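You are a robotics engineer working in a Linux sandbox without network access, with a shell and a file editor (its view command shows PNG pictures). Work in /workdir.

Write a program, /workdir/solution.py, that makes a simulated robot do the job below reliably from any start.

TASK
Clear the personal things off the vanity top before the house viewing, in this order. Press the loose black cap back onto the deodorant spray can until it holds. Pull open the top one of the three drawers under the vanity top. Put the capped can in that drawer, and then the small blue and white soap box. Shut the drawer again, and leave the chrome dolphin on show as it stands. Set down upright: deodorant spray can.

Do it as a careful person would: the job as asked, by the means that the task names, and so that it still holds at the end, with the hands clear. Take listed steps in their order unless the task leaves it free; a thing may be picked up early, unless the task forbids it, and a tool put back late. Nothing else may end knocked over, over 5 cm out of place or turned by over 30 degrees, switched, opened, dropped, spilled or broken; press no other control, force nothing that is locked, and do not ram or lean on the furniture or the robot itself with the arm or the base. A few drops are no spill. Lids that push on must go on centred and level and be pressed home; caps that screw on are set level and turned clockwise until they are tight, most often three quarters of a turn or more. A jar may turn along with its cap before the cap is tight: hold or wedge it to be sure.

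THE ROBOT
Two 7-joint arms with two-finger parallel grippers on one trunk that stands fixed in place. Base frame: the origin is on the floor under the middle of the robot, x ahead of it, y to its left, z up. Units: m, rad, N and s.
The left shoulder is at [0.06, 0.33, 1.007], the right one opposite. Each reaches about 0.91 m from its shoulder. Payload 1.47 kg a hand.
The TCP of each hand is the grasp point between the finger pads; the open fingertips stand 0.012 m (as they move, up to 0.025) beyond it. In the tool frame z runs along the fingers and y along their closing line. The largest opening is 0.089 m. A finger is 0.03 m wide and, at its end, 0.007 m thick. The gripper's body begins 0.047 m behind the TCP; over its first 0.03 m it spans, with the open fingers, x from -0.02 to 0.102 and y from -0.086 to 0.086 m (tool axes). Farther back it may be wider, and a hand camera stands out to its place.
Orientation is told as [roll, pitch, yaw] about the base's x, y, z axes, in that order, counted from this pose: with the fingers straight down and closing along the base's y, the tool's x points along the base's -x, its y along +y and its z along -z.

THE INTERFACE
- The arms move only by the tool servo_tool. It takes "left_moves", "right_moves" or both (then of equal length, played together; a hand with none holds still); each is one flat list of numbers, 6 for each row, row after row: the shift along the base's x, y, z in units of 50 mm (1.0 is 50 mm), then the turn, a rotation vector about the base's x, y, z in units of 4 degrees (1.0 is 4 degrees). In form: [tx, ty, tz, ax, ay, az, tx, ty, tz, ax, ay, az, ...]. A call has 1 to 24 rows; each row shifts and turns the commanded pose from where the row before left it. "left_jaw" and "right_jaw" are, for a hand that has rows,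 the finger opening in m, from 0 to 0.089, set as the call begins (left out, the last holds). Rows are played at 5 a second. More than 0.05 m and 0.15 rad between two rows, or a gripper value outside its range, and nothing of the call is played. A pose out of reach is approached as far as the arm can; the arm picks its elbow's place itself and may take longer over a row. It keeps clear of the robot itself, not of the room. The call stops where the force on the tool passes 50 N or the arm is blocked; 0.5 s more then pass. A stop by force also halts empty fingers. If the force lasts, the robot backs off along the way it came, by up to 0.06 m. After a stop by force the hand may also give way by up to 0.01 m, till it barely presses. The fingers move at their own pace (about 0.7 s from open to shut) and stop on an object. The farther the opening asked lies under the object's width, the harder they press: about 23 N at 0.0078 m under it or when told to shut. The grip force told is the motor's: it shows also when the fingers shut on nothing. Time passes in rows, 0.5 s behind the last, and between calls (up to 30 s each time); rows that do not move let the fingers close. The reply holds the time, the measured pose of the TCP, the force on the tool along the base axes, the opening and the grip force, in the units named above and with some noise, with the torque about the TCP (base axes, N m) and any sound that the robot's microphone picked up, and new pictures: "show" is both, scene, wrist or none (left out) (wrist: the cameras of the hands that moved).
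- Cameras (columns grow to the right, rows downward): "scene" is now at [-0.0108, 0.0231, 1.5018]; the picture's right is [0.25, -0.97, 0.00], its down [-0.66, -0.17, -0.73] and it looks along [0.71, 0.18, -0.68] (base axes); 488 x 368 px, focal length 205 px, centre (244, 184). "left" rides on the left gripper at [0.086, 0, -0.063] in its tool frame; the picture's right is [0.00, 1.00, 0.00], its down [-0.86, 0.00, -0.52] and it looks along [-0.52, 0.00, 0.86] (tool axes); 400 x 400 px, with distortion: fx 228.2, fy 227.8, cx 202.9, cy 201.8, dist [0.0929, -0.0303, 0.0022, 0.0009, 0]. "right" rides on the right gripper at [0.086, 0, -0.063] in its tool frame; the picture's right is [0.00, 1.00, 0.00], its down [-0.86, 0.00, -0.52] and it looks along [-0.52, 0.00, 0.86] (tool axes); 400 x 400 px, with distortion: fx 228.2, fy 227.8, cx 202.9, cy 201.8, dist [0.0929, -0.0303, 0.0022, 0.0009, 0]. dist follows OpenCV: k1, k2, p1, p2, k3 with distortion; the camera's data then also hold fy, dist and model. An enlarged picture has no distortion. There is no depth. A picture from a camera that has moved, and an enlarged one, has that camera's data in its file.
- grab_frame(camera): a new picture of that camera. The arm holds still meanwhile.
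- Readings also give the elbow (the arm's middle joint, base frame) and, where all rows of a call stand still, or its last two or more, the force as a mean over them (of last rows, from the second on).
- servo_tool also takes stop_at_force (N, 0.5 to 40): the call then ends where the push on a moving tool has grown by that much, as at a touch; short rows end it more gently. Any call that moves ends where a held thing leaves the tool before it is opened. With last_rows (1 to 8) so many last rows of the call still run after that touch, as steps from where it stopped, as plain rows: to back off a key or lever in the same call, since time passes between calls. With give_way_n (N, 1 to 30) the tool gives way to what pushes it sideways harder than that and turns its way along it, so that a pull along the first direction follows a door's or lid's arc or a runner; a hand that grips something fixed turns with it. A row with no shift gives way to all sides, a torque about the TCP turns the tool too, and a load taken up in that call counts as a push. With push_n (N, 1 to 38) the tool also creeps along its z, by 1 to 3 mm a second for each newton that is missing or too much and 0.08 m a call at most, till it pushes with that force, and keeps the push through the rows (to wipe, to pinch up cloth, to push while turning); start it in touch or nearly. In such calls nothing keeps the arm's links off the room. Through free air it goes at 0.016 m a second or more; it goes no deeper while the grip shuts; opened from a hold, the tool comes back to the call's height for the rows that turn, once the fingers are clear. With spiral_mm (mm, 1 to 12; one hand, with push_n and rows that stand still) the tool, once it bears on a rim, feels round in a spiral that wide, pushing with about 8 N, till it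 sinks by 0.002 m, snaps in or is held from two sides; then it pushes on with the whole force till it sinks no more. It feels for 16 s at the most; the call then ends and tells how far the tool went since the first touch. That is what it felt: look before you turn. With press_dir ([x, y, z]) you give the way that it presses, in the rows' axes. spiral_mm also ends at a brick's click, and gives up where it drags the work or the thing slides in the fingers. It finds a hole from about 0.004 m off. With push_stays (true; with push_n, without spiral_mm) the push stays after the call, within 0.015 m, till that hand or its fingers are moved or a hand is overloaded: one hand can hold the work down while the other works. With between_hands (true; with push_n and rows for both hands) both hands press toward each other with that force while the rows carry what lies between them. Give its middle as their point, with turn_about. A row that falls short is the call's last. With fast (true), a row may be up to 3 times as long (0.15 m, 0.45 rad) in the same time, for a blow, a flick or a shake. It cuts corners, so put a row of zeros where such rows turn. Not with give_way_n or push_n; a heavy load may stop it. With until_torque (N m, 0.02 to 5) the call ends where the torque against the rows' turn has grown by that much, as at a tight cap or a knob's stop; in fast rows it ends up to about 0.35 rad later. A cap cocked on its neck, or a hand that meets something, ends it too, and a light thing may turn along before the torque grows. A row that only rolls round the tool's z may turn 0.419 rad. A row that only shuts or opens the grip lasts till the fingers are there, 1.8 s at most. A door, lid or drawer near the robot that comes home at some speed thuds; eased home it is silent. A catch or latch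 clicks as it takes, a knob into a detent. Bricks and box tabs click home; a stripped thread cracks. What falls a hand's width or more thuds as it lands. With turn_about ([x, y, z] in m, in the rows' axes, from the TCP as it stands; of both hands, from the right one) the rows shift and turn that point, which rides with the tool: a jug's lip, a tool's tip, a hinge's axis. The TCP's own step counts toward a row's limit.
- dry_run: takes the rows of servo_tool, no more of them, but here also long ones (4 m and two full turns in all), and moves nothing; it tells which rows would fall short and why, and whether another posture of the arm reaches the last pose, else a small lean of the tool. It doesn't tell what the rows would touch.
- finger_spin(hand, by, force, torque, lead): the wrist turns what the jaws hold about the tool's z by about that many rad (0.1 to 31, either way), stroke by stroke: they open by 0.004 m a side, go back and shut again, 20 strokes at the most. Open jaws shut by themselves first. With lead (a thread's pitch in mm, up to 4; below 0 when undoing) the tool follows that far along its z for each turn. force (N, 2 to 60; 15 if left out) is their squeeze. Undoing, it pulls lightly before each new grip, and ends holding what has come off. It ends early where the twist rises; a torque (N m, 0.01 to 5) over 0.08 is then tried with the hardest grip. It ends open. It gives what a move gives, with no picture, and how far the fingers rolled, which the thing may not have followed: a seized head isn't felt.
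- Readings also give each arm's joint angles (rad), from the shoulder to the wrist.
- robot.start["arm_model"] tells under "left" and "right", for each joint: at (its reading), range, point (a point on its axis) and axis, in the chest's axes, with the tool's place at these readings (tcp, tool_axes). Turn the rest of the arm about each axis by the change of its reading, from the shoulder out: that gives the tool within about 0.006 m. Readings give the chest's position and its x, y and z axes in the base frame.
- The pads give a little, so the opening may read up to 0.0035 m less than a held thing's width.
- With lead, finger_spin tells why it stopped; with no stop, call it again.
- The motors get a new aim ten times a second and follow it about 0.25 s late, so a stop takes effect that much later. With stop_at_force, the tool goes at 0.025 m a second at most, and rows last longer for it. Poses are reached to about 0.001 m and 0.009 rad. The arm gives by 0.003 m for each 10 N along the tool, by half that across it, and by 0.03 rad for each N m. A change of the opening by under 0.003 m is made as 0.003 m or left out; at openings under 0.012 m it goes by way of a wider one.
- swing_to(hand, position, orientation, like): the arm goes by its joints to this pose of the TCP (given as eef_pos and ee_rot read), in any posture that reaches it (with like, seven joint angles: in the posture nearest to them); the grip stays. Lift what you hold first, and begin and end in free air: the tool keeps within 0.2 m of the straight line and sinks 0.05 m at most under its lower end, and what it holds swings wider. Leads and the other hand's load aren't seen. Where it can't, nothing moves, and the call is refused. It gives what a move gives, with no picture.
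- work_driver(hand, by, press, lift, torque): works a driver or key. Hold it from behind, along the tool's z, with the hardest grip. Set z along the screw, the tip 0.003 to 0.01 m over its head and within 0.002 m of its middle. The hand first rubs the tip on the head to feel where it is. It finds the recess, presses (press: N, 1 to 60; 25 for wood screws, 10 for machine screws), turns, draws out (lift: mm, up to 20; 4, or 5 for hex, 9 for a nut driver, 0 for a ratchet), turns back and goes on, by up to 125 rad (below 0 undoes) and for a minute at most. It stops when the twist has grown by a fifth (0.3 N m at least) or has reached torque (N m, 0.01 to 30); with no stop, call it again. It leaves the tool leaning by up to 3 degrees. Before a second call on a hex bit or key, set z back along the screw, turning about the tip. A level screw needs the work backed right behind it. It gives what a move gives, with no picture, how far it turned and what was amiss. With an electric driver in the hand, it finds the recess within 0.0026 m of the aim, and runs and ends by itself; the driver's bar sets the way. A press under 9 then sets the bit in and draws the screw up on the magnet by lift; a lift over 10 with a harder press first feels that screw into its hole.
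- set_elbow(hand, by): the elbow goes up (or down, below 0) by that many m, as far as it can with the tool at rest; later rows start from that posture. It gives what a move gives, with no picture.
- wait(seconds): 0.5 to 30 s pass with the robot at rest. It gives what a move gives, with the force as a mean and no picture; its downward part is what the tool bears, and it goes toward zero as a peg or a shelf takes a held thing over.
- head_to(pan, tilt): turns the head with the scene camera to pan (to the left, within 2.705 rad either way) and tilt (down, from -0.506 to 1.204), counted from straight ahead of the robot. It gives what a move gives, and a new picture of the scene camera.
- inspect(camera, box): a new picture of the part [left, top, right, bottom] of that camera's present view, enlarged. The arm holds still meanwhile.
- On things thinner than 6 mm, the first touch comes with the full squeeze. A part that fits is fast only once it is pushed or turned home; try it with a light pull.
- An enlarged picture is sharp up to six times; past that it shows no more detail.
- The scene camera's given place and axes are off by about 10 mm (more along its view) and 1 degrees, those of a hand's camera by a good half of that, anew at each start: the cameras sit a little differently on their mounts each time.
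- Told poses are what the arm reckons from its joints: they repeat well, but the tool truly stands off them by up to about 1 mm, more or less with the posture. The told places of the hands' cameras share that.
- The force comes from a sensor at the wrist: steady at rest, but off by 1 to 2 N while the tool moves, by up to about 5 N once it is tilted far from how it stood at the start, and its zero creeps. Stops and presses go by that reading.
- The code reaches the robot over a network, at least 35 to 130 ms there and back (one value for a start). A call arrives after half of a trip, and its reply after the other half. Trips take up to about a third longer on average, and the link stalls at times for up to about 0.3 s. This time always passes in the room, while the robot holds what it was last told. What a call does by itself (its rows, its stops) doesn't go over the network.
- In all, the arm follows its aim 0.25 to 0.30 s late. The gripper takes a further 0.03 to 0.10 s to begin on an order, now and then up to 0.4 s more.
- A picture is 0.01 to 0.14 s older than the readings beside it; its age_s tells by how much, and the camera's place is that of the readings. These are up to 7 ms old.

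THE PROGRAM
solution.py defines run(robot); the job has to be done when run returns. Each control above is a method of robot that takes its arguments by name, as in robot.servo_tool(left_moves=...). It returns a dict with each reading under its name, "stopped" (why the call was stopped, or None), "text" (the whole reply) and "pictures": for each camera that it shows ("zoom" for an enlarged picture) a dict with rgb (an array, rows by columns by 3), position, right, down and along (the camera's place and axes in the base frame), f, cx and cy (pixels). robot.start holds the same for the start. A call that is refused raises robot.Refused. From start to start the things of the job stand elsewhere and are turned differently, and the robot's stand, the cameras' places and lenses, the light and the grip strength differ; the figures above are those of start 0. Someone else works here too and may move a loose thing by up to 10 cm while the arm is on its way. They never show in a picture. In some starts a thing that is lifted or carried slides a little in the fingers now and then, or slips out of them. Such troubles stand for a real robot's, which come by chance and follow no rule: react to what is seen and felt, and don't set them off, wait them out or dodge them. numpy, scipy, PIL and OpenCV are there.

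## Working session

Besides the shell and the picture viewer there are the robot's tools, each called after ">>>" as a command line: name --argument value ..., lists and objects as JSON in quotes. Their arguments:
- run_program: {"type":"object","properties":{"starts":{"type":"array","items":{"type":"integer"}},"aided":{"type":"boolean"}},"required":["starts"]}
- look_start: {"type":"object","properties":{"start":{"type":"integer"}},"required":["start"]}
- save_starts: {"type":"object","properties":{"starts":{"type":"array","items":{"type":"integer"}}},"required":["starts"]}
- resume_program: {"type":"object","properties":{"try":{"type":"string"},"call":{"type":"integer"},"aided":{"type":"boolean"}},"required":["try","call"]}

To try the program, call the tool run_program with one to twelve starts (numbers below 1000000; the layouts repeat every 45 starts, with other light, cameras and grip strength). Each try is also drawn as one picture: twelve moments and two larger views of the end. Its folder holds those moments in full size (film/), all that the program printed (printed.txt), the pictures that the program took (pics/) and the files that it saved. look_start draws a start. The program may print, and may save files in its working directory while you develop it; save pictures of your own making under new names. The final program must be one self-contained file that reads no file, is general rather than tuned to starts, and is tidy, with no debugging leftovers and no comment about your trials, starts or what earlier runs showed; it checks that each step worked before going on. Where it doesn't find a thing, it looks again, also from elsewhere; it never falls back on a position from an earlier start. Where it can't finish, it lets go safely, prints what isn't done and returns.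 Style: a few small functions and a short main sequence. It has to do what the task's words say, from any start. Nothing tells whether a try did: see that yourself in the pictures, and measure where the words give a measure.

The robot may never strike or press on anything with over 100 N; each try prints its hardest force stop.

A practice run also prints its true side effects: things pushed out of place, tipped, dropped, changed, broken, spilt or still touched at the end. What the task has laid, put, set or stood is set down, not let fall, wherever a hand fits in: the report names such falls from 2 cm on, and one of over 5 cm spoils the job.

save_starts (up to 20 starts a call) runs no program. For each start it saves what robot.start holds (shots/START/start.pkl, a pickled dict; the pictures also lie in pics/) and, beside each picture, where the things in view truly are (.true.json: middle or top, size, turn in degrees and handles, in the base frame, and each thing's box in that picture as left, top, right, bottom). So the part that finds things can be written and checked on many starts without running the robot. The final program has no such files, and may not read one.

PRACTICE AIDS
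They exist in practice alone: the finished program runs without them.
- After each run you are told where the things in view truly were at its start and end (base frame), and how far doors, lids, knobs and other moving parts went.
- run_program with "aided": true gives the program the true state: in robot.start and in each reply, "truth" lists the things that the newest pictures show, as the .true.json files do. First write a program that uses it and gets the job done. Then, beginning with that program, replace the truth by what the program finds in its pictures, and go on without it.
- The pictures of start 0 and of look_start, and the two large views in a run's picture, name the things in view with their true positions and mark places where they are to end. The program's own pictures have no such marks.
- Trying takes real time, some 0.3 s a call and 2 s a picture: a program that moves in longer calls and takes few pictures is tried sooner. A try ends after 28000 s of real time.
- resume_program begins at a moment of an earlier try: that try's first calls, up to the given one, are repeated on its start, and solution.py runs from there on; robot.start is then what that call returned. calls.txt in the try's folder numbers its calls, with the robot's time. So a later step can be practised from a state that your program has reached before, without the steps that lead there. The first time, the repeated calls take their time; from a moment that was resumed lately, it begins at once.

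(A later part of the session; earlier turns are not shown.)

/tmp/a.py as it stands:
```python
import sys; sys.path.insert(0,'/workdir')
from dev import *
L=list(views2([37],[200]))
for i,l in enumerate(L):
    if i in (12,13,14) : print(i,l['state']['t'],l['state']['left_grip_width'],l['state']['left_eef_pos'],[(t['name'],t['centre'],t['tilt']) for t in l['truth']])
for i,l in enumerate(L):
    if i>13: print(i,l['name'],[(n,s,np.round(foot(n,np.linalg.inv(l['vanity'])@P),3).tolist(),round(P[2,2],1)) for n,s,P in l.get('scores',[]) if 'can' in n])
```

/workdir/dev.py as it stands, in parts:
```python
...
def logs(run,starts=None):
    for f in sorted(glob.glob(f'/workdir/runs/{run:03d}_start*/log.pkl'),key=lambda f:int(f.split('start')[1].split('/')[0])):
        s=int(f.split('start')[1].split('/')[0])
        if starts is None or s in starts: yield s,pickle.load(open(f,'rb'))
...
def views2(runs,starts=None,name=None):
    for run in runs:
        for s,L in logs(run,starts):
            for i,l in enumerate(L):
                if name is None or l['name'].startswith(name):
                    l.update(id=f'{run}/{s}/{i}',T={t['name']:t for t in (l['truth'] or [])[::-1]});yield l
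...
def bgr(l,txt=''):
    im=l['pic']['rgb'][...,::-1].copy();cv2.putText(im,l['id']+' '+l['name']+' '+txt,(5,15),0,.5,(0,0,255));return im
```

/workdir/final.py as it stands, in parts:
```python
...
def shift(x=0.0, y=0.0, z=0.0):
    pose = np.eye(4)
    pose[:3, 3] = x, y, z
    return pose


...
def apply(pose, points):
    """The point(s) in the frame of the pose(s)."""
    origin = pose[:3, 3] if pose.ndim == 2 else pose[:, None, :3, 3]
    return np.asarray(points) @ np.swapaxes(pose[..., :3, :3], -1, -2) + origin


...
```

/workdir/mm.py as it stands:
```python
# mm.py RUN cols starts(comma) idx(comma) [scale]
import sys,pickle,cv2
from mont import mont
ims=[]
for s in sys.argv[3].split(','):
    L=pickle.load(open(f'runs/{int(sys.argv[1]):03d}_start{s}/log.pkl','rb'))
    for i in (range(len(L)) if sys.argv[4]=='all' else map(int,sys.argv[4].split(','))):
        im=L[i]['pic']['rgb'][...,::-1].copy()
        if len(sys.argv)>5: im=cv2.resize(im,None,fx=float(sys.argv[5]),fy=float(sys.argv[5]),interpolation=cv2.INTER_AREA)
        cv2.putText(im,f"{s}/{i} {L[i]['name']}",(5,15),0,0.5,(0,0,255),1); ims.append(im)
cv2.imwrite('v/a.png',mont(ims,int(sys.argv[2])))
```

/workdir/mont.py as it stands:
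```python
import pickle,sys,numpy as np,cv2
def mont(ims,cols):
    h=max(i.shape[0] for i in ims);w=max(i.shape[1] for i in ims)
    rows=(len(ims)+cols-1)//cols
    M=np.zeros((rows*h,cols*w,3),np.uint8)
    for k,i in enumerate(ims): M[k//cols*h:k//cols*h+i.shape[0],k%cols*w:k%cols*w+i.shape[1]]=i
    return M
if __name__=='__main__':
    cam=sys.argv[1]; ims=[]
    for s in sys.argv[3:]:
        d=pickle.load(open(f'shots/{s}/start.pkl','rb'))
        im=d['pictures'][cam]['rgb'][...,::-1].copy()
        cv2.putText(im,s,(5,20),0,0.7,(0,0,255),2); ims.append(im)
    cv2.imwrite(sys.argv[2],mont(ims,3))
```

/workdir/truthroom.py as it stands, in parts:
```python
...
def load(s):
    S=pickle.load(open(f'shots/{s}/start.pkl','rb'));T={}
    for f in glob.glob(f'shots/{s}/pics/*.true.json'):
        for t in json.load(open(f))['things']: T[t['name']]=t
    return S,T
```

```bash
cd /workdir; export OMP_NUM_THREADS=1 OPENBLAS_NUM_THREADS=1; sed -i "s/t\['tilt'\]/t.get('tilt')/" /tmp/a.py; python /tmp/a.py | cut -c1-700
```

```text
12 87.2 0.064 [0.6792, -0.2001, 0.8835] [('deodorant can', [0.753, 0.155, 0.927], 0), ('vanity top drawer', [0.693, 0.01, 0.638], None), ('soap box', [0.6, -0.139, 0.867], 0), ('lid', [0.68, -0.2, 0.871], 0), ('chrome dolphin', [0.734, -0.37, 0.918], 0)]
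13 98.9 0.0416 [0.6781, 0.1113, 1.0633] [('deodorant can', [0.753, 0.155, 0.927], 0), ('vanity top drawer', [0.693, 0.01, 0.638], None), ('soap box', [0.6, -0.139, 0.867], 0), ('lid', [0.681, 0.112, 1.016], 0), ('side basin cold tap', [0.91, 0.465, 0.919], None)]
14 111.8 0.0416 [0.6791, 0.111, 1.0632] [('deodorant can', [0.819, 0.196, 0.874], 90), ('vanity top drawer', [0.693, 0.01, 0.638], None), ('soap box', [0.6, -0.139, 0.867], 0), ('lid', [0.696, 0.121, 1.023], 50), ('side basin cold tap', [0.91, 0.465, 0.919], None)]
14 track can [('can', 0.24, [0.237, 0.15, 0.85], np.float64(1.0)), ('can', 0.34, [0.259, 0.163, 0.85], np.float64(1.0))]
15 survey_top []
16 survey_top [('can', 0.27, [0.111, -0.117, 0.85], np.float64(1.0)), ('can', 0.37, [0.083, -0.119, 0.85], np.float64(0.0)), ('capped can', 0.38, [0.085, -0.122, 0.85], np.float64(1.0)), ('capped can', 0.45, [0.183, -0.056, 0.85], np.float64(0.0)), ('can', 0.25, [0.112, -0.117, 0.85], np.float64(1.0)), ('can', 0.54, [0.078, -0.141, 0.85], np.float64(0.0)), ('capped can', 0.36, [0.085, -0.122, 0.85], np.float64(1.0)), ('capped can', 0.43, [0.149, -0.172, 0.85], np.float64(0.0))]
17 examine can [('can', 0.24, [0.06, -0.126, 0.85], np.float64(1.0)), ('can', 0.41, [0.076, -0.161, 0.85], np.float64(0.0)), ('capped can', 0.37, [0.085, -0.121, 0.85], np.float64(1.0)), ('capped can', 0.14, [0.086, -0.122, 0.85], np.float64(0.0))]
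18 examine soap box []
19 examine cap []
20 examine dolphin []
21 survey_top []
22 survey_top [('can', 0.21, [0.128, -0.046, 0.85], np.float64(1.0)), ('can', 0.34, [0.227, -0.128, 0.85], np.float64(0.0)), ('capped can', 0.29, [0.106, -0.018, 0.85], np.float64(1.0)), ('capped can', 0.41, [0.228, -0.125, 0.85], np.float64(0.0)), ('can', 0.23, [0.219, 0.19, 0.85], np.float64(1.0)), ('can', 0.42, [0.307, 0.199, 0.85], np.float64(0.0)), ('capped can', 0.3, [0.106, -0.019, 0.85], np.float64(1.0)), ('capped can', 0.4, [0.228, -0.126, 0.85], np.float64(0.0))]
23 examine soap box []
24 examine cap []
25 examine dolphin []
26 survey_top []
27 survey_top [('can', 0.29, [0.051, -0.219, 0.85], np.float64(1.0)), ('can', 0.35, [0.155, -0.108, 0.85], np.float64(0.0)), ('capped can', 0.25, [0.109, -0.215, 0.85], np.float64(1.0)), ('capped can', 0.38, [0.114, -0.089, 0.85], np.float64(0.0)), ('can', 0.26, [0.179, -0.387, 0.85], np.float64(1.0)), ('can', 0.45, [0.317, 0.207, 0.85], np.float64(0.0)), ('capped can', 0.22, [0.108, -0.215, 0.85], np.float64(1.0)), ('capped can', 0.51, [0.318, 0.21, 0.85], np.float64(0.0))]
28 examine capped can [('can', 0.1, [0.304, 0.189, 0.85], np.float64(1.0)), ('can', 0.48, [0.32, 0.208, 0.85], np.float64(0.0)), ('capped can', 0.02, [0.301, 0.191, 0.85], np.float64(1.0)), ('capped can', 0.52, [0.32, 0.21, 0.85], np.float64(0.0))]
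29 examine soap box []
30 examine cap []
31 examine dolphin []
32 survey_top []
33 survey_top [('can', 0.26, [0.111, -0.118, 0.85], np.float64(1.0)), ('can', 0.4, [0.082, -0.119, 0.85], np.float64(0.0)), ('capped can', 0.36, [0.084, -0.121, 0.85], np.float64(1.0)), ('capped can', 0.45, [0.183, -0.056, 0.85], np.float64(0.0)), ('can', 0.27, [0.111, -0.118, 0.85], np.float64(1.0)), ('can', 0.54, [0.078, -0.141, 0.85], np.float64(0.0)), ('capped can', 0.35, [0.085, -0.121, 0.85], np.float64(1.0)), ('capped can', 0.45, [0.255, 0.164, 0.85], np.float64(0.0))]
34 examine can [('can', 0.24, [0.06, -0.126, 0.85], np.float64(1.0)), ('can', 0.4, [0.076, -0.161, 0.85], np.float64(0.0)), ('capped can', 0.37, [0.084, -0.121, 0.85], np.float64(1.0)), ('capped can', 0.15, [0.085, -0.122, 0.85], np.float64(0.0))]
35 examine soap box []
36 examine cap []
37 examine dolphin []
38 survey_top []
39 survey_top [('can', 0.2, [0.127, -0.045, 0.85], np.float64(1.0)), ('can', 0.34, [0.227, -0.126, 0.85], np.float64(0.0)), ('capped can', 0.28, [0.106, -0.018, 0.85], np.float64(1.0)), ('capped can', 0.41, [0.228, -0.125, 0.85], np.float64(0.0)), ('can', 0.23, [0.219, 0.19, 0.85], np.float64(1.0)), ('can', 0.29, [0.343, 0.221, 0.85], np.float64(0.0)), ('capped can', 0.3, [0.107, -0.019, 0.85], np.float64(1.0)), ('capped can', 0.4, [0.228, -0.127, 0.85], np.float64(0.0))]
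40 examine soap box []
41 examine cap []
42 examine dolphin []
43 survey_top []
44 survey_top [('can', 0.3, [0.051, -0.218, 0.85], np.float64(1.0)), ('can', 0.33, [0.189, -0.066, 0.85], np.float64(0.0)), ('capped can', 0.26, [0.106, -0.229, 0.85], np.float64(1.0)), ('capped can', 0.38, [0.112, -0.094, 0.85], np.float64(0.0)), ('can', 0.3, [0.051, -0.218, 0.85], np.float64(1.0)), ('can', 0.59, [0.251, 0.165, 0.85], np.float64(0.0)), ('capped can', 0.22, [0.109, -0.215, 0.85], np.float64(1.0)), ('capped can', 0.51, [0.32, 0.21, 0.85], np.float64(0.0))]
45 examine can [('can', 0.12, [0.236, 0.164, 0.85], np.float64(1.0)), ('can', 0.63, [0.255, 0.167, 0.85], np.float64(0.0)), ('capped can', 0.04, [0.234, 0.157, 0.85], np.float64(1.0)), ('capped can', 0.51, [0.254, 0.167, 0.85], np.float64(0.0))]
46 examine soap box []
47 examine cap []
48 examine dolphin []
49 track can [('can', 0.65, [0.254, 0.167, 0.85], np.float64(-0.0)), ('can', 0.65, [0.254, 0.167, 0.85], np.float64(-0.0))]
50 track can [('can', 0.68, [0.255, 0.165, 0.85], np.float64(-0.0)), ('can', 0.68, [0.255, 0.165, 0.85], np.float64(-0.0))]
51 track can [('can', 0.67, [0.257, 0.166, 0.85], np.float64(-0.0)), ('can', 0.67, [0.257, 0.166, 0.85], np.float64(-0.0))]
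52 survey_top []
53 survey_top [('can', 0.25, [0.111, -0.117, 0.85], np.float64(1.0)), ('can', 0.34, [0.225, -0.129, 0.85], np.float64(0.0)), ('capped can', 0.36, [0.085, -0.122, 0.85], np.float64(1.0)), ('capped can', 0.45, [0.18, -0.055, 0.85], np.float64(0.0)), ('can', 0.25, [0.111, -0.117, 0.85], np.float64(1.0)), ('can', 0.59, [0.154, 0.181, 0.85], np.float64(0.0)), ('capped can', 0.35, [0.085, -0.122, 0.85], np.float64(1.0)), ('capped can', 0.42, [0.149, -0.172, 0.85], np.float64(0.0))]
54 examine can [('can', 0.05, [0.133, 0.166, 0.85], np.float64(1.0)), ('can', 0.59, [0.155, 0.182, 0.85], np.float64(0.0)), ('capped can', 0.0, [-0.531, -0.007, 0.0], np.float64(1.0)), ('capped can', 0.23, [0.167, 0.18, 0.85], np.float64(0.0))]
55 examine soap box []
56 examine cap []
57 examine dolphin []
58 track can [('can', 0.69, [0.156, 0.184, 0.85], np.float64(-0.0)), ('can', 0.69, [0.156, 0.184, 0.85], np.float64(-0.0))]
59 track can [('can', 0.68, [0.156, 0.183, 0.85], np.float64(-0.0)), ('can', 0.68, [0.156, 0.183, 0.85], np.float64(-0.0))]
60 track can []
61 survey_top []
62 survey_top [('can', 0.26, [0.112, -0.117, 0.85], np.float64(1.0)), ('can', 0.38, [0.076, -0.159, 0.85], np.float64(0.0)), ('capped can', 0.37, [0.085, -0.121, 0.85], np.float64(1.0)), ('capped can', 0.44, [0.188, -0.057, 0.85], np.float64(0.0)), ('can', 0.51, [0.137, 0.201, 0.85], np.float64(1.0)), ('can', 0.55, [0.079, -0.141, 0.85], np.float64(0.0)), ('capped can', 0.37, [0.085, -0.121, 0.85], np.float64(1.0)), ('capped can', 0.42, [0.149, -0.172, 0.85], np.float64(0.0))]
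63 examine can [('can', 0.24, [0.06, -0.126, 0.85], np.float64(1.0)), ('can', 0.41, [0.076, -0.16, 0.85], np.float64(0.0)), ('capped can', 0.37, [0.085, -0.122, 0.85], np.float64(1.0)), ('capped can', 0.15, [0.086, -0.122, 0.85], np.float64(0.0))]
64 examine soap box []
65 examine cap []
66 examine dolphin []
67 survey_top []
68 survey_top [('can', 0.42, [0.134, 0.179, 0.85], np.float64(1.0)), ('can', 0.35, [0.227, -0.127, 0.85], np.float64(0.0)), ('capped can', 0.28, [0.105, -0.018, 0.85], np.float64(1.0)), ('capped can', 0.41, [0.228, -0.123, 0.85], np.float64(0.0)), ('can', 0.4, [0.139, 0.178, 0.85], np.float64(1.0)), ('can', 0.33, [0.227, -0.126, 0.85], np.float64(0.0)), ('capped can', 0.3, [0.105, -0.018, 0.85], np.float64(1.0)), ('capped can', 0.41, [0.228, -0.126, 0.85], np.float64(0.0))]
69 examine soap box []
70 examine cap []
71 examine dolphin []
72 survey_top []
73 survey_top [('can', 0.3, [0.051, -0.218, 0.85], np.float64(1.0)), ('can', 0.33, [0.22, -0.128, 0.85], np.float64(0.0)), ('capped can', 0.24, [0.11, -0.215, 0.85], np.float64(1.0)), ('capped can', 0.37, [0.111, -0.094, 0.85], np.float64(0.0)), ('can', 0.57, [0.133, 0.224, 0.85], np.float64(1.0)), ('can', 0.33, [0.221, -0.127, 0.85], np.float64(0.0)), ('capped can', 0.24, [0.105, -0.23, 0.85], np.float64(1.0)), ('capped can', 0.44, [0.149, 0.271, 0.85], np.float64(0.0))]
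74 examine can [('can', 0.56, [0.134, 0.227, 0.85], np.float64(1.0)), ('can', 0.42, [0.136, 0.23, 0.85], np.float64(0.0)), ('capped can', 0.12, [0.133, 0.224, 0.85], np.float64(1.0)), ('capped can', 0.19, [0.133, 0.224, 0.85], np.float64(0.0))]
75 examine soap box []
76 examine cap []
77 examine dolphin []
78 examine cap []
79 track cap []
80 track cap []
81 track cap []
82 survey_top []
83 survey_top [('can', 0.23, [0.033, -0.169, 0.85], np.float64(1.0)), ('can', 0.39, [0.076, -0.16, 0.85], np.float64(0.0)), ('capped can', 0.13, [0.024, -0.169, 0.85], np.float64(1.0)), ('capped can', 0.17, [0.079, -0.114, 0.85], np.float64(0.0)), ('can', 0.51, [0.138, 0.201, 0.85], np.float64(1.0)), ('can', 0.54, [0.079, -0.141, 0.85], np.float64(0.0)), ('capped can', 0.33, [0.042, -0.051, 0.85], np.float64(1.0)), ('capped can', 0.36, [0.154, 0.021, 0.85], np.float64(0.0))]
84 examine can [('can', 0.23, [0.061, -0.126, 0.85], np.float64(1.0)), ('can', 0.4, [0.077, -0.16, 0.85], np.float64(0.0)), ('capped can', 0.0, [-0.531, -0.007, 0.0], np.float64(1.0)), ('capped can', 0.08, [0.059, -0.12, 0.85], np.float64(0.0))]
85 examine soap box []
86 examine cap []
87 examine dolphin []
88 survey_top []
89 survey_top [('can', 0.38, [0.136, 0.179, 0.85], np.float64(1.0)), ('can', 0.32, [0.074, -0.171, 0.85], np.float64(0.0)), ('capped can', 0.29, [0.074, 0.041, 0.85], np.float64(1.0)), ('capped can', 0.36, [0.144, -0.059, 0.85], np.float64(0.0)), ('can', 0.43, [0.139, 0.177, 0.85], np.float64(1.0)), ('can', 0.27, [0.103, -0.001, 0.85], np.float64(0.0)), ('capped can', 0.31, [0.063, 0.049, 0.85], np.float64(1.0)), ('capped can', 0.36, [0.144, -0.06, 0.85], np.float64(0.0))]
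90 examine can [('can', 0.48, [0.139, 0.178, 0.85], np.float64(1.0)), ('can', 0.28, [0.138, 0.196, 0.85], np.float64(0.0)), ('capped can', 0.0, [-0.531, -0.007, 0.0], np.float64(1.0)), ('capped can', 0.0, [-0.531, -0.007, 0.0], np.float64(1.0))]
91 examine soap box []
92 examine cap []
93 examine dolphin []
94 survey_top []
95 survey_top [('can', 0.3, [0.05, -0.218, 0.85], np.float64(1.0)), ('can', 0.29, [0.071, -0.167, 0.85], np.float64(0.0)), ('capped can', 0.29, [0.058, -0.152, 0.85], np.float64(1.0)), ('capped can', 0.36, [0.145, 0.031, 0.85], np.float64(0.0)), ('can', 0.53, [0.135, 0.228, 0.85], np.float64(1.0)), ('can', 0.37, [0.117, 0.034, 0.85], np.float64(0.0)), ('capped can', 0.25, [0.058, -0.153, 0.85], np.float64(1.0)), ('capped can', 0.49, [0.124, 0.04, 0.85], np.float64(0.0))]
96 examine can [('can', 0.53, [0.135, 0.228, 0.85], np.float64(1.0)), ('can', 0.44, [0.136, 0.23, 0.85], np.float64(0.0)), ('capped can', 0.11, [0.132, 0.219, 0.85], np.float64(1.0)), ('capped can', 0.27, [0.142, 0.249, 0.85], np.float64(0.0))]
97 examine soap box []
98 examine cap []
99 examine dolphin []
```

```bash
cd /workdir; export OMP_NUM_THREADS=1 OPENBLAS_NUM_THREADS=1; cat runs/037_start212/notes.txt | cut -c1-170; cat runs/037_start212/printed.txt | tail -20; cat endstate.py; python endstate.py 37
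```

```text
32 #6 examine can -> can [0.102 0.174 0.85 ] 1.0 0.67 err [ 1. -1.] tilt 0
32 #7 examine soap box -> soap box [ 0.207 -0.089  0.85 ] 1.0 0.73 err [ 1. -0.] tilt 0
32 #8 examine cap -> cap [ 0.149 -0.211  0.85 ] 1.0 0.85 
32 #9 examine dolphin -> dolphin [ 0.166 -0.381  0.85 ] 1.0 0.55 
32 carry cap ('left', 2.4, [0.7, 0.7])
84 #10 track cap -> cap [ 0.148 -0.212  0.85 ] 1.0 0.91 err [ 0. -1.] tilt 0
87 #11 track cap -> cap [ 0.147 -0.211  0.85 ] 1.0 0.94 err [-0. -0.] tilt 0
90 #12 track cap -> cap [ 0.148 -0.211  0.85 ] 1.0 0.9 err [ 0. -1.] tilt 0
102 #13 track can -> can [0.1   0.175 0.85 ] 1.0 0.8 err [ 0. -0.] tilt 0
110 lower 0.0016 [ 0.4 -0.   1.6]
112 heard snap
112 push 17 [array([-1.5, -0.1, 16.9])]
115 #13 track can -> capped can [0.1   0.175 0.85 ] 1.0 0 err [ 0. -0.] tilt 0
132 #16 examine capped can -> capped can [0.102 0.174 0.85 ] 1.0 0.79 err [ 1. -1.] tilt 0
132 #17 examine soap box -> soap box [ 0.206 -0.088  0.85 ] 1.0 0.73 err [1. 0.] tilt 0
132 #18 examine dolphin -> dolphin [ 0.167 -0.382  0.85 ] 1.0 0.55 
132 slide 0.275 ('right', 10.3, [-0.75])
182 out 0.1738
188 slide 0.275 ('right', 0.2, [-0.0])
206 out 0.2741
223 #22 examine capped can -> capped can [0.102 0.174 0.85 ] 1.0 0.8 err [ 1. -1.] tilt 0
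223 #23 examine soap box -> soap box [ 0.206 -0.088  0.85 ] 1.0 0.73 err [1. 0.] tilt 0
223 #24 examine dolphin -> dolphin [ 0.166 -0.381  0.85 ] 1.0 0.54 
223 carry capped can ('left', 2.0, [0.5, 0.5])
282 #25 track capped can -> capped can [0.101 0.175 0.85 ] 1.0 0.95 err [ 1. -0.] tilt 0
285 #26 track capped can -> capped can [0.101 0.175 0.85 ] 1.0 0.93 err [ 1. -1.] tilt 0
289 #27 track capped can -> capped can [0.101 0.174 0.85 ] 1.0 0.84 err [ 1. -1.] tilt 0
302 STOP stopped in row 7 (left hand): the held thing left the tool; the commanded pose is now the measured one
302 heard thud
302 FAILED the capped can slipped out of the fingers
320 #29 examine capped can -> capped can [-0.179 -0.053  0.598] -0.0 0.84 err [ 1. -4.] tilt 90
336 #30 examine capped can -> capped can [-0.178 -0.052  0.596] -0.0 0.77 err [ 1. -4.] tilt 90
336 carry capped can None
336 carry capped can None
336 carry capped can None
336 drag capped can ('right', 6.7, [-0.5])
351 REACH right hand out of reach, approached as far as the arm can row 6 (row 6: the arm is stretched; short by 0.011 m and 0.0 rad)
367 lower -0.0028 [ 0.6 -0.2 -2.8]
371 push 5 [array([-0.1, -0.4, -0.1])]
384 #33 examine capped can -> capped can [-0.171 -0.066  0.598] -0.0 0.82 err [ 1. -4.] tilt 90
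401 #34 examine capped can -> capped can [-0.17  -0.065  0.596] -0.0 0.72 err [ 1. -4.] tilt 90
401 carry capped can ('left', 7.2, [0.08, -1.5])
401 carry capped can ('right', 4.2, [0.07, 1.65])
417 REACH right hand out of reach, approached as far as the arm can row 5 (row 5: the arm is stretched; short by 0.029 m and 0.017 rad)
435 STOP stopped in row 3 (right hand): the held thing left the tool; the commanded pose is now the measured one
435 FAILED the capped can slipped out of the fingers
445 #39 examine capped can -> capped can [-0.199 -0.063  0.598] -0.0 0.74 err [-2. -4.] tilt 90
476 #40 examine capped can -> capped can [-0.197 -0.064  0.596] -0.0 0.73 err [ 1. -5.] tilt 90
476 carry capped can None
476 carry capped can None
476 carry capped can None
476 drag capped can ('left', 9.3, [0.0])
509 lower -0.0029 [-0.1  0.5 -2.9]
514 push 5 [array([ 0.9, -0.1,  1.6])]
538 #43 examine capped can -> capped can [-0.182 -0.027  0.597] 0.0 0.84 err [ 1. -5.] tilt 90
555 #44 examine capped can -> capped can [-0.182 -0.026  0.596] -0.0 0.78 err [ 2. -4.] tilt 90
555 carry capped can None
555 carry capped can None
555 carry capped can None
555 drag capped can ('left', 7.3, [-0.5])
565 REACH right hand out of reach, approached as far as the arm can row 4 (row 4: the arm is stretched; short by 0.009 m and 0.0 rad)
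589 #45 track capped can -> capped can [-0.183 -0.029  0.596] -0.0 0.86 err [ 1. -7.] tilt 90
598 lower -0.0008 [ 0.7  0.3 -0.8]
602 push 5 [array([ 0.7,  0. , -0.2])]
628 #47 examine capped can -> capped can [-0.171 -0.041  0.598] -0.0 0.81 err [ 1. -5.] tilt 90
643 #48 examine capped can -> capped can [-0.17  -0.041  0.597] -0.0 0.77 err [ 1. -4.] tilt 90
643 carry capped can ('left', 5.2, [0.08, -1.5])
643 carry capped can ('right', 3.6, [-0.07, -1.65])
654 REACH right hand out of reach, approached as far as the arm can row 6 (row 6: the arm is stretched; short by 0.01 m and 0.0 rad)
663 #49 track capped can -> capped can [-0.17  -0.042  0.597] -0.0 0.88 err [ 2. -5.] tilt 90
667 #50 track capped can -> capped can [-0.17  -0.041  0.597] -0.0 0.69 err [ 1. -4.] tilt 90
674 STOP stopped in row 3 (right hand): the held thing left the tool; the commanded pose is now the measured one
674 FAILED the capped can slipped out of the fingers
685 #53 examine capped can -> capped can [-0.191 -0.044  0.595] 0.0 0.84 err [ 2. -6.] tilt 90
709 #54 examine capped can -> capped can [-0.192 -0.044  0.596] -0.0 0.77 err [ 1. -5.] tilt 90
709 carry capped can None
709 carry capped can None
709 carry capped can None
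709 drag capped can ('right', 8.6, [-0.0])
735 #55 track capped can -> capped can [-0.192 -0.046  0.596] -0.0 0.84 err [ 1. -7.] tilt 90
745 lower -0.0027 [-0.3  0.6 -2.7]
749 push 5 [array([ 0.3, -1.6,  4.6])]
764 #57 examine capped can -> capped can [-0.179 -0.024  0.598] -0.0 0.81 err [ 1. -5.] tilt 90
780 #58 examine capped can -> capped can [-0.178 -0.024  0.596] -0.0 0.76 err [ 2. -4.] tilt 90
780 carry capped can None
780 carry capped can None
780 carry capped can None
780 drag capped can ('left', 6.6, [-0.0])
791 REACH right hand out of reach, approached as far as the arm can row 5 (row 5: the arm is stretched; short by 0.027 m and 0.0 rad)
813 #59 track capped can -> capped can [-0.179 -0.027  0.596] -0.0 0.87 err [ 1. -7.] tilt 90
823 lower -0.0026 [ 0.5  0.3 -2.6]
826 push 5 [array([ 0. , -1.5,  4.1])]
853 #61 examine capped can -> capped can [-0.17  -0.006  0.598] -0.0 0.82 err [ 1. -5.] tilt 90
877 #62 examine capped can -> capped can [-0.169 -0.005  0.597] -0.0 0.8 err [ 2. -3.] tilt 90
877 carry capped can ('left', 4.3, [0.38, -1.2])
898 #63 track capped can -> capped can [-0.169 -0.009  0.597] -0.0 0.86 err [ 1. -8.] tilt 90
901 #64 track capped can -> capped can [-0.169 -0.008  0.597] -0.0 0.87 err [ 1. -7.] tilt 90
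905 #65 track capped can -> capped can [-0.17  -0.007  0.597] -0.0 0.73 err [ 1. -5.] tilt 90
912 STOP stopped in row 8 (left hand): the held thing left the tool; the commanded pose is now the measured one
912 FAILED the capped can slipped out of the fingers
932 #67 examine capped can -> capped can [-0.174 -0.087  0.596] -0.0 0.7 err [ 2. -4.] tilt 90
951 #68 examine capped can -> capped can [-0.173 -0.086  0.596] -0.0 0.7 err [ 3. -4.] tilt 90
951 carry capped can ('right', 4.7, [0.08, -1.5])
973 #69 track capped can -> capped can [-0.173 -0.088  0.596] -0.0 0.75 err [ 2. -5.] tilt 90
977 #70 track capped can -> capped can [-0.172 -0.091  0.596] -0.0 0.64 err [ 3. -9.] tilt 90
1017 lower 0.002 [ 0. -0.  2.]
1018 #71 track capped can -> capped can [-0.154 -0.135  0.596] 1.0 0 err [ 21. -52.] tilt 90
1032 #73 examine capped can -> capped can [-0.155 -0.132  0.596] 1.0 0.82 err [-0.  1.] tilt 0
1042 #75 examine capped can -> capped can [-0.155 -0.132  0.596] 1.0 0.82 err [-0.  1.] tilt 0
1053 #78 examine soap box -> soap box [ 0.205 -0.088  0.85 ] 1.0 0.73 err [-0.  0.] tilt 0
1053 #79 examine dolphin -> dolphin [ 0.166 -0.379  0.85 ] 1.0 0.53 
1053 carry soap box ('right', 1.4, [0.25, 0.25])
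1082 #80 track soap box -> soap box [ 0.206 -0.089  0.85 ] 1.0 0.83 err [ 0. -1.] tilt 0
1086 #81 track soap box -> soap box [ 0.206 -0.089  0.85 ] 1.0 0.83 err [ 1. -0.] tilt 0
1089 #82 track soap box -> soap box [ 0.21  -0.088  0.85 ] 1.0 0.76 err [4. 1.] tilt 0
1100 STOP stopped in row 6 (right hand): the held thing left the tool; the commanded pose is now the measured one
1100 heard thud
1100 FAILED the soap box slipped out of the fingers
1109 #84 examine capped can -> capped can [-0.155 -0.132  0.596] 1.0 0.82 err [-0.  1.] tilt 0
1109 #85 examine soap box -> soap box [-0.115  0.06   0.596] 1.0 0.87 err [ 1. -0.] tilt 0
1109 slide 0.0 ('left', 12.2, [-0.0])
1148 out 0.1179
1154 slide 0.0 ('right', 0.4, [-0.75])
1189 out 0.0006
1204 out 0.0
 STOP 301.7 stopped in row 7 (left hand): the held thing left the tool; the commanded pose is now the measured one
 trouble 301.7 #27 the capped can slipped out of the fingers
 STOP 435.4 stopped in row 3 (right hand): the held thing left the tool; the commanded pose is now the measured one
 trouble 435.4 #37 the capped can slipped out of the fingers
 STOP 673.8 stopped in row 3 (right hand): the held thing left the tool; the commanded pose is now the measured one
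 trouble 673.8 #51 the capped can slipped out of the fingers
 STOP 911.5 stopped in row 8 (left hand): the held thing left the tool; the commanded pose is now the measured one
 trouble 911.5 #65 the capped can slipped out of the fingers
 STOP 1099.5 stopped in row 6 (right hand): the held thing left the tool; the commanded pose is now the measured one
 trouble 1099.5 #82 the soap box slipped out of the fingers
 t 1206.2 pics 87 real 1798
# endstate.py RUN : last true sighting of each thing, in the drawer's frame
from dev import *
for s,L in logs(int(sys.argv[1])):
    last={}
    for i,l in enumerate(L):
        for t in l['truth'] or []:
            if l['vanity'] is not None and t['name'] in('deodorant can','lid','soap box'):
                last[t['name']]=(i,apply(np.linalg.inv(l['vanity']@shift(-l['out'])),t['centre']).round(3).tolist(),t['tilt'])
    print(s,len(L),last)
200 100 {'deodorant can': (99, [0.121, 0.181, 0.927], 180), 'soap box': (99, [0.068, -0.147, 0.867], 0), 'lid': (81, [0.169, -0.111, 0.874], 90)}
201 43 {'deodorant can': (42, [0.124, -0.104, 0.673], 0), 'soap box': (42, [0.186, 0.082, 0.613], 0), 'lid': (41, [0.123, -0.104, 0.74], 0)}
203 43 {'deodorant can': (42, [0.122, -0.106, 0.673], 0), 'soap box': (42, [0.161, 0.076, 0.613], 0), 'lid': (41, [0.12, -0.106, 0.74], 0)}
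204 43 {'deodorant can': (42, [0.123, -0.104, 0.673], 0), 'soap box': (42, [0.181, 0.075, 0.613], 0), 'lid': (41, [0.122, -0.104, 0.74], 0)}
205 64 {'deodorant can': (63, [0.121, -0.105, 0.673], 0), 'soap box': (63, [0.162, 0.074, 0.613], 0), 'lid': (62, [0.121, -0.105, 0.74], 0)}
206 71 {'deodorant can': (70, [0.12, -0.103, 0.673], 0), 'soap box': (70, [0.18, 0.075, 0.613], 0), 'lid': (69, [0.12, -0.104, 0.74], 0)}
207 59 {'deodorant can': (58, [0.144, -0.112, 0.673], 0), 'soap box': (58, [0.161, 0.075, 0.613], 0), 'lid': (57, [0.144, -0.112, 0.74], 0)}
208 58 {'deodorant can': (57, [0.101, 0.135, 0.673], 0), 'soap box': (57, [0.062, 0.058, 0.867], 0), 'lid': (57, [0.101, 0.135, 0.74], 0)}
209 48 {'deodorant can': (47, [0.122, -0.103, 0.673], 0), 'soap box': (47, [0.161, 0.077, 0.613], 0), 'lid': (46, [0.121, -0.104, 0.74], 0)}
211 51 {'deodorant can': (50, [0.121, -0.106, 0.673], 0), 'soap box': (50, [0.161, 0.076, 0.613], 0), 'lid': (49, [0.12, -0.105, 0.74], 0)}
212 87 {'deodorant can': (86, [0.119, -0.132, 0.673], 0), 'soap box': (86, [0.159, 0.061, 0.613], 0), 'lid': (85, [0.12, -0.133, 0.74], 0)}
215 50 {'deodorant can': (49, [0.118, -0.103, 0.673], 0), 'soap box': (49, [0.161, 0.077, 0.613], 0), 'lid': (48, [0.118, -0.105, 0.74], 0)}
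```

```bash
cd /workdir; export OMP_NUM_THREADS=1 OPENBLAS_NUM_THREADS=1; cat > /tmp/a.py <<'E'
import sys; sys.path.insert(0,'/workdir')
from dev import *
L=list(views2([37],[212]))
idx=[]
for i,l in enumerate(L):
    b=[(apply(np.linalg.inv(l['vanity']@shift(-l['out'])),t['centre']).round(3).tolist(),t.get('turn'),t.get('tilt')) for t in l['truth'] or [] if 'brush' in t['name']]
    if b: print(i,l['name'],round(l['state']['t']),b)
    if l['name'].startswith('survey_drawer'): idx.append(i)
print(idx)
cv2.imwrite('v/a.png',mont([bgr(L[i]) for i in idx],4))
E
python /tmp/a.py | cut -c1-200
```

```text
30 examine capped can 336 [([0.292, -0.058, 0.612], None, 18), ([0.292, -0.126, 0.612], None, 0)]
34 examine capped can 401 [([0.292, -0.058, 0.612], None, 18), ([0.292, -0.126, 0.612], None, 0)]
35 track capped can 426 [([0.292, -0.058, 0.612], None, 18), ([0.292, -0.126, 0.612], None, 0)]
40 examine capped can 476 [([0.292, -0.058, 0.612], None, 18), ([0.292, -0.126, 0.612], None, 0)]
44 examine capped can 555 [([0.292, -0.058, 0.612], None, 18)]
45 track capped can 589 [([0.292, -0.058, 0.612], None, 18), ([0.292, -0.126, 0.612], None, 0)]
48 examine capped can 643 [([0.292, -0.058, 0.612], None, 18)]
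49 track capped can 663 [([0.292, -0.058, 0.612], None, 18), ([0.292, -0.126, 0.612], None, 0)]
50 track capped can 667 [([0.292, -0.058, 0.612], None, 18), ([0.292, -0.126, 0.612], None, 0)]
54 examine capped can 709 [([0.292, -0.058, 0.612], None, 18), ([0.292, -0.126, 0.612], None, 0)]
58 examine capped can 780 [([0.292, -0.058, 0.612], None, 18)]
59 track capped can 813 [([0.292, -0.058, 0.612], None, 18), ([0.292, -0.126, 0.612], None, 0)]
62 examine capped can 877 [([0.292, -0.058, 0.612], None, 18), ([0.292, -0.126, 0.612], None, 0)]
63 track capped can 898 [([0.292, -0.126, 0.612], None, 0), ([0.292, -0.058, 0.612], None, 18)]
64 track capped can 901 [([0.292, -0.058, 0.612], None, 18), ([0.292, -0.126, 0.612], None, 0)]
68 examine capped can 951 [([0.292, -0.058, 0.612], None, 18), ([0.292, -0.126, 0.612], None, 0)]
69 track capped can 973 [([0.292, -0.126, 0.612], None, 0), ([0.292, -0.058, 0.612], None, 18)]
70 track capped can 977 [([0.292, -0.126, 0.612], None, 0), ([0.292, -0.058, 0.612], None, 18)]
[19, 28, 32, 38, 42, 46, 52, 56, 60, 66, 72, 74, 83]
```

View /workdir/v/a.png

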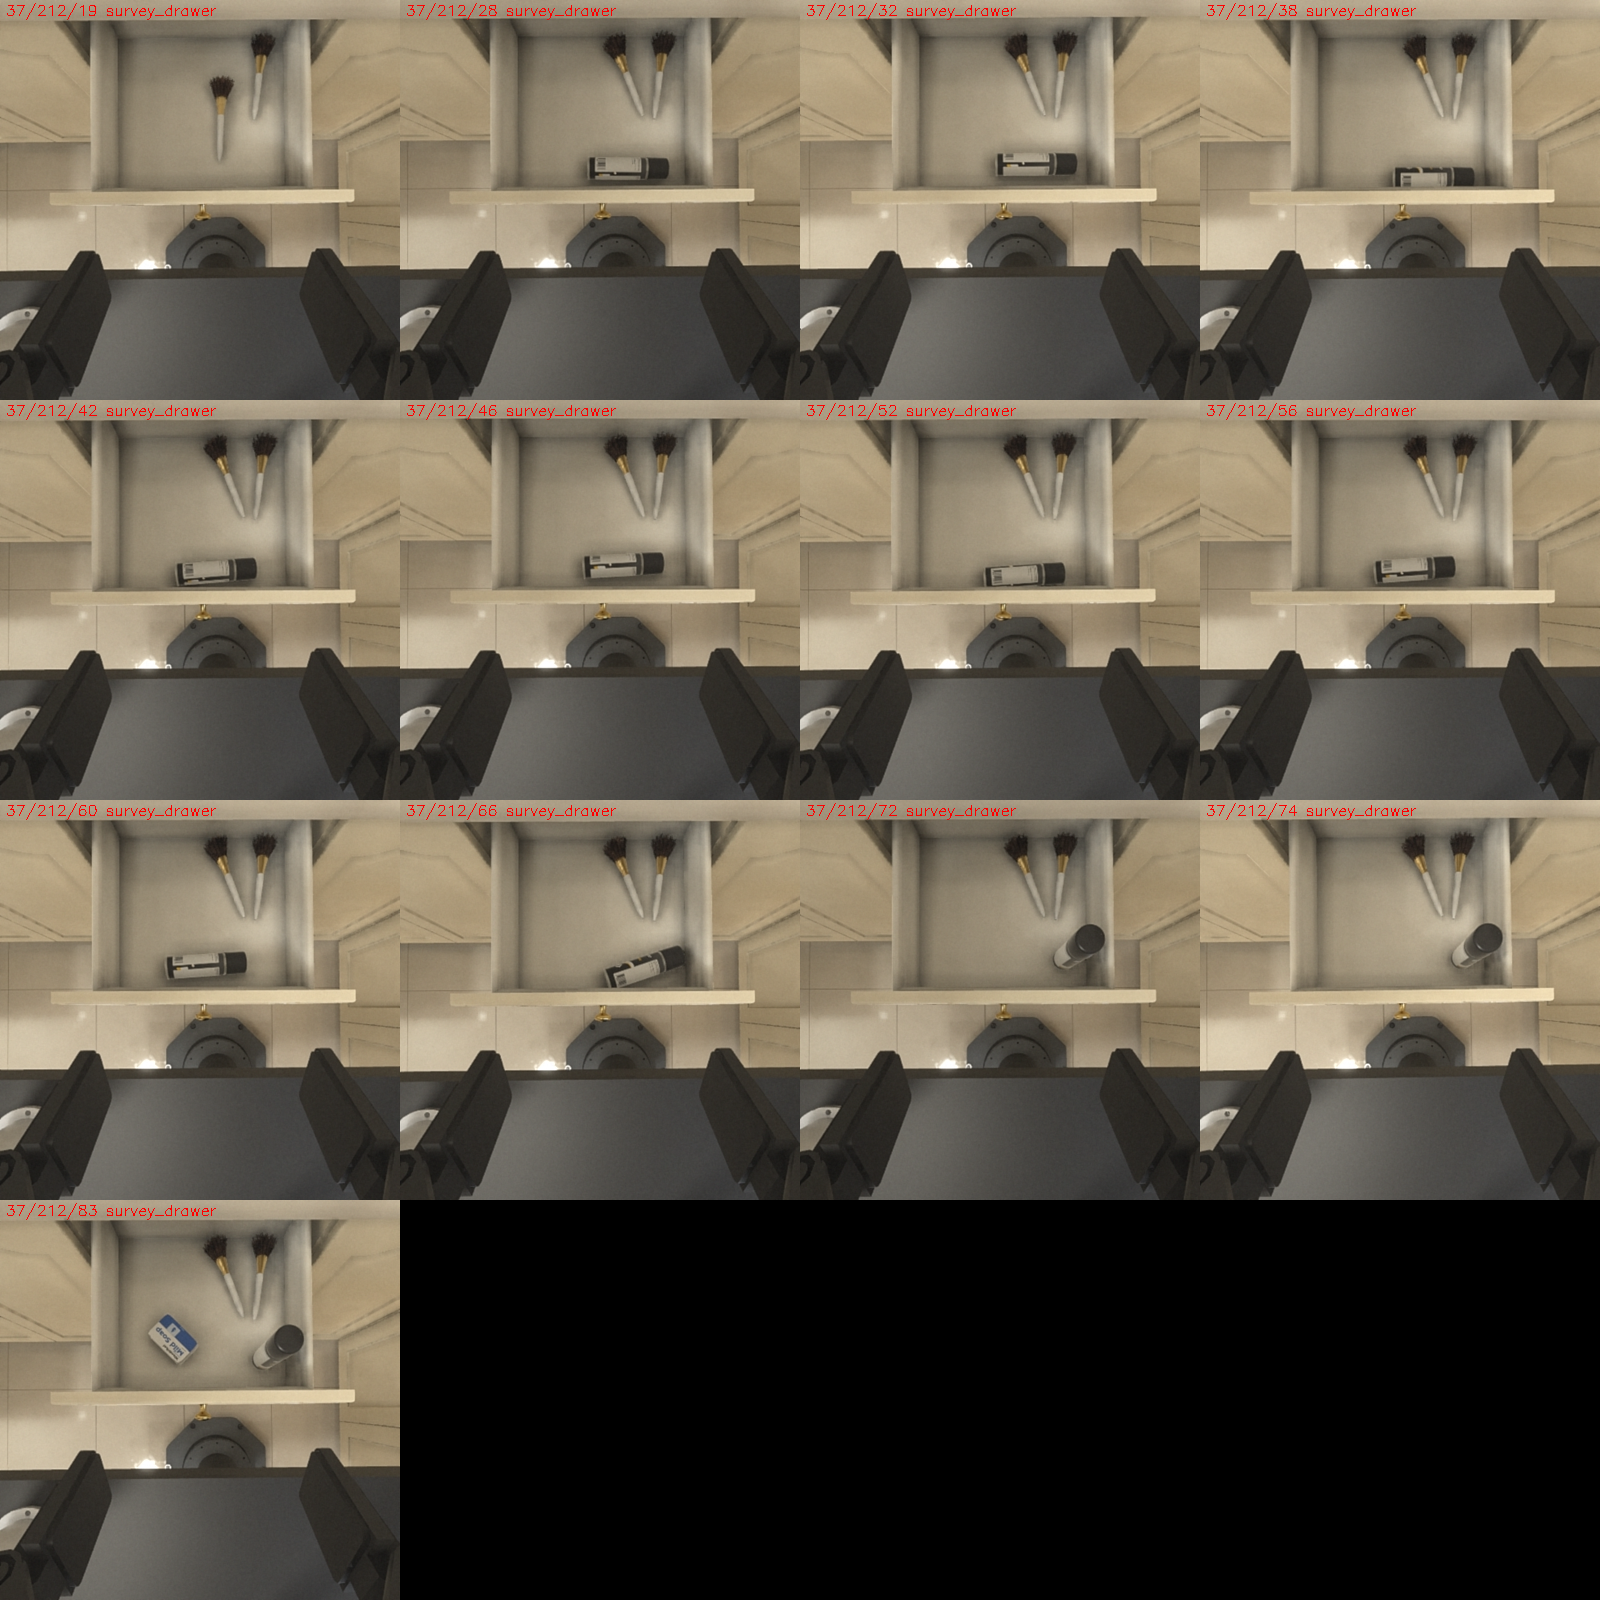

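```bash
cd /workdir; export OMP_NUM_THREADS=1 OPENBLAS_NUM_THREADS=1; cat > /tmp/a.py <<'E'
import sys; sys.path.insert(0,'/workdir')
from dev import *
for run in range(16,38):
  for s,L in logs(run):
    ids=[]
    for i,l in enumerate(L):
        T={t['name']:t for t in l.get('truth') or []}
        c=T.get('deodorant can')
        if c and c.get('tilt',0)>20 and c['centre'][2]>.85:
            lid=T.get('lid')
            if lid is None or np.linalg.norm(np.subtract(lid['centre'],c['centre']))>.08: ids.append(i)
    if ids: print(run,s,len(ids),ids[:30])
E
python /tmp/a.py | cut -c1-200; cat x4.py; cat x3.py; cat resume_tail.py; cat runs/037_start200/printed.txt | tail; python - <<'E'
import pickle
L=pickle.load(open('/workdir/runs/037_start200/log.pkl','rb'))
print(L[16]['truth'])
E
```

```text
37 200 86 [14, 15, 16, 17, 18, 19, 20, 21, 22, 23, 24, 25, 26, 27, 28, 29, 30, 31, 32, 33, 34, 35, 36, 37, 38, 39, 40, 41, 42, 43]
def _run(robot):
    J=Job(robot);n='cap';room=J.room;rng=np.random.default_rng(int(abs(robot.start['left_eef_pos'][0])*1e4)+SEED)
    J.attempt(J.find_drawers);V=np.linalg.inv(room.vanity);was=[]
    def ready():
        J.survey(('can','cap'))
        if was: p=V@room.things[n];print(' ->',(foot(n,p)[:2]-was.pop()).round(3),'axis z',p[2,2].round(1),end='')
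        if upright(room.things[n]): return True
        print(f' [{J.body.state["t"]:.0f}]',end='');J.bring_near(n)
    for trial in range(COUNT):
        J.attempt(ready)
        try:
            plan=J.plan.carry(n,room.vanity@shift(.2,-.2,TOP_Z)@TURNS,np.zeros(24));J.take(n,plan)
            P=shift(z=rng.uniform(.15,.18))@plan.poses['place'];J.go(P);f=P[:3,3]
            J.move(shift(*f)@turn(*rng.normal(0,.1,2))@shift(*-f)@P);J.release(.064);J.rise();was.append(np.array([.2,-.2]));print(f'\ndrop {trial} t {J.body.state["t"]:.0f}',end='')
        except Failed as e: J.back_out();print('\nreal trouble',apply(V,J.pose()[:3,3]).round(2),end='')
    J.attempt(ready)

def _seen(r,s,names):
    if SHOW: print(f' {s.body.state["t"]:.0f} #{len(LOG)-1}',can_truth(s).replace(' brushes ',' ')[:90]);SHOW.clear()
SHOW=[];wrap(Job,'look_in_drawer',_seen)
for _n in('bring','bear_on'): wrap(Hands,_n,lambda r,s,name,plan,*a,_n=_n:(print('  ',_n,((plan.poses['end']-plan.poses['touch'])[:3,3]@s.room.vanity[:3,:3]).round(2)[:2] if _n=='bear_on' else ('in' if in_drawer(plan.poses['goal']) else 'top')+' lying'*lying(plan.poses['goal']),end=''),_n=='bear_on' and SHOW.append(1)))
def _run(robot):
    J=Job(robot);n='capped can';room=J.room;rng=np.random.default_rng(int(abs(robot.start['left_eef_pos'][0])*1e4)+SEED)
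    for st in(J.find_drawers,J.cap_can,J.open_drawer): J.attempt(st)
    J.look_in_drawer([n])
    for trial in range(COUNT):
        try:
            J.survey((n,));plan=J.plan.carry(n,*drawer_spots(room,n));W=plan.poses['way'].copy();plan.poses['way']=W[:3];J.take(n,plan)
            u=rng.uniform(.35,1.75)
            if u>1: J.go(W[2],.025);P=blend(W[2:3],W[3],u-1)[0]
            else: P=blend(W[1:2],W[2],u)[0]
            J.go(P);f=P[:3,3]
            J.move(shift(*f)@turn(*rng.normal(0,.06,2))@shift(*-f)@P);J.release(.075);J.rise();print(f'\ndrop {trial} u {u:.2f}',end='')
        except Failed as e: J.back_out();print('\nreal trouble',end='')
        SHOW.append(1)
        try: J.attempt(J.stow,n);print(' DONE',can_truth(J).replace(' brushes ',' '),end='')
        except Failed as e: print('NOT DONE',e);break
        try: J.bring(n,J.plan.set_aside(n,np.eye(4)))
        except Failed as e: J.back_out();J.attempt(J.stow,n);J.bring(n,J.plan.set_aside(n,np.eye(4)))

# ======== resume harness ========
def resumed(robot,RUN,START,IDX):
    now=robot.start;robot.start=pickle.load(open(f'/workdir/shots/{START}/start.pkl','rb'))
    J=Job(robot);J.body.state.update(now);room=J.room
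    L=pickle.load(open(f'/workdir/runs/{RUN:03d}_start{START}/log.pkl','rb'));l=L[IDX]
    room.vanity=l['vanity'];room.out=l['out'];room.things=dict(l['things']);room.brushes=[Solid(*b) for b in l['brushes']]
    for h in HANDS:
        M=[x['mount'] for x in L[:IDX+1] if x['cam']==h][-1];r=Rotation.from_matrix(M[:3,:3]).as_rotvec()
        J.eyes.mounts[h].append((np.r_[(M@np.linalg.inv(moved(np.r_[0,0,0,r])))[:3,3],r],np.full(6,1e6)))
    J.hand=min(HANDS,key=lambda h:-J.body.joints(h)[0]);J.pressed_home=True
    return J
def can_truth(J,T=None):
    T=T or LOG[-1]['truth'];d={t['name']:t for t in T[::-1]};D=np.linalg.inv(J.room.drawer());o=''
    if 'deodorant can' in d:
        c=apply(D,d['deodorant can']['centre']);o=f"can {c.round(3)} tilt {d['deodorant can']['tilt']}"
        if 'lid' in d: o+=f" head {np.degrees(heading(apply(D,d['lid']['centre'])-c)):.0f}"
    return o+' brushes '+' '.join(f"{apply(D,t['centre'])[:2].round(3)}/{t['yaw']:.0f}" for t in T if t['name']=='makeup brush')
 trouble 111.8 #14 the can is no longer where it was
 trouble 264.9 #31 not found: can
 STOP 468.8 stopped in row 18 (left hand): the held thing left the tool; the commanded pose is now the measured one
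 trouble 468.8 #51 the can slipped out of the fingers
 trouble 720.4 #81 a move fell short
 STOP 729.7 stopped in row 14 (right hand): the held thing left the tool; the commanded pose is now the measured one
 trouble 729.7 #81 the cap slipped out of the fingers
 trouble 821.8 #99 not found: can
Not done (not found: can): cap the can, open the drawer, put the can in, put the soap box in
 t 854.1 pics 100 real 1699
[{'name': 'deodorant can', 'centre': [0.819, 0.196, 0.874], 'size': [0.048, 0.048, 0.154], 'yaw': -58.0, 'tilt': 90, 'foot_top_z': [0.841, 0.907]}, {'name': 'vanity top drawer', 'centre': [0.693, 0.01, 0.638], 'handles': [[0.532, 0.01, 0.68]], 'moves': 'slides', 'axis': [-1.0, 0.0, 0.0], 'now': 0.0, 'shut_open': [0.0, 0.293]}, {'name': 'soap box', 'centre': [0.6, -0.139, 0.867], 'size': [0.092, 0.062, 0.034], 'yaw': 85.0, 'tilt': 0, 'foot_top_z': [0.85, 0.884]}]
```

```bash
cd /workdir; export OMP_NUM_THREADS=1 OPENBLAS_NUM_THREADS=1; python mm.py 37 4 200 22,27,28,45,49,50,51,54,58,59,60,74
```

```text
(no output)
```

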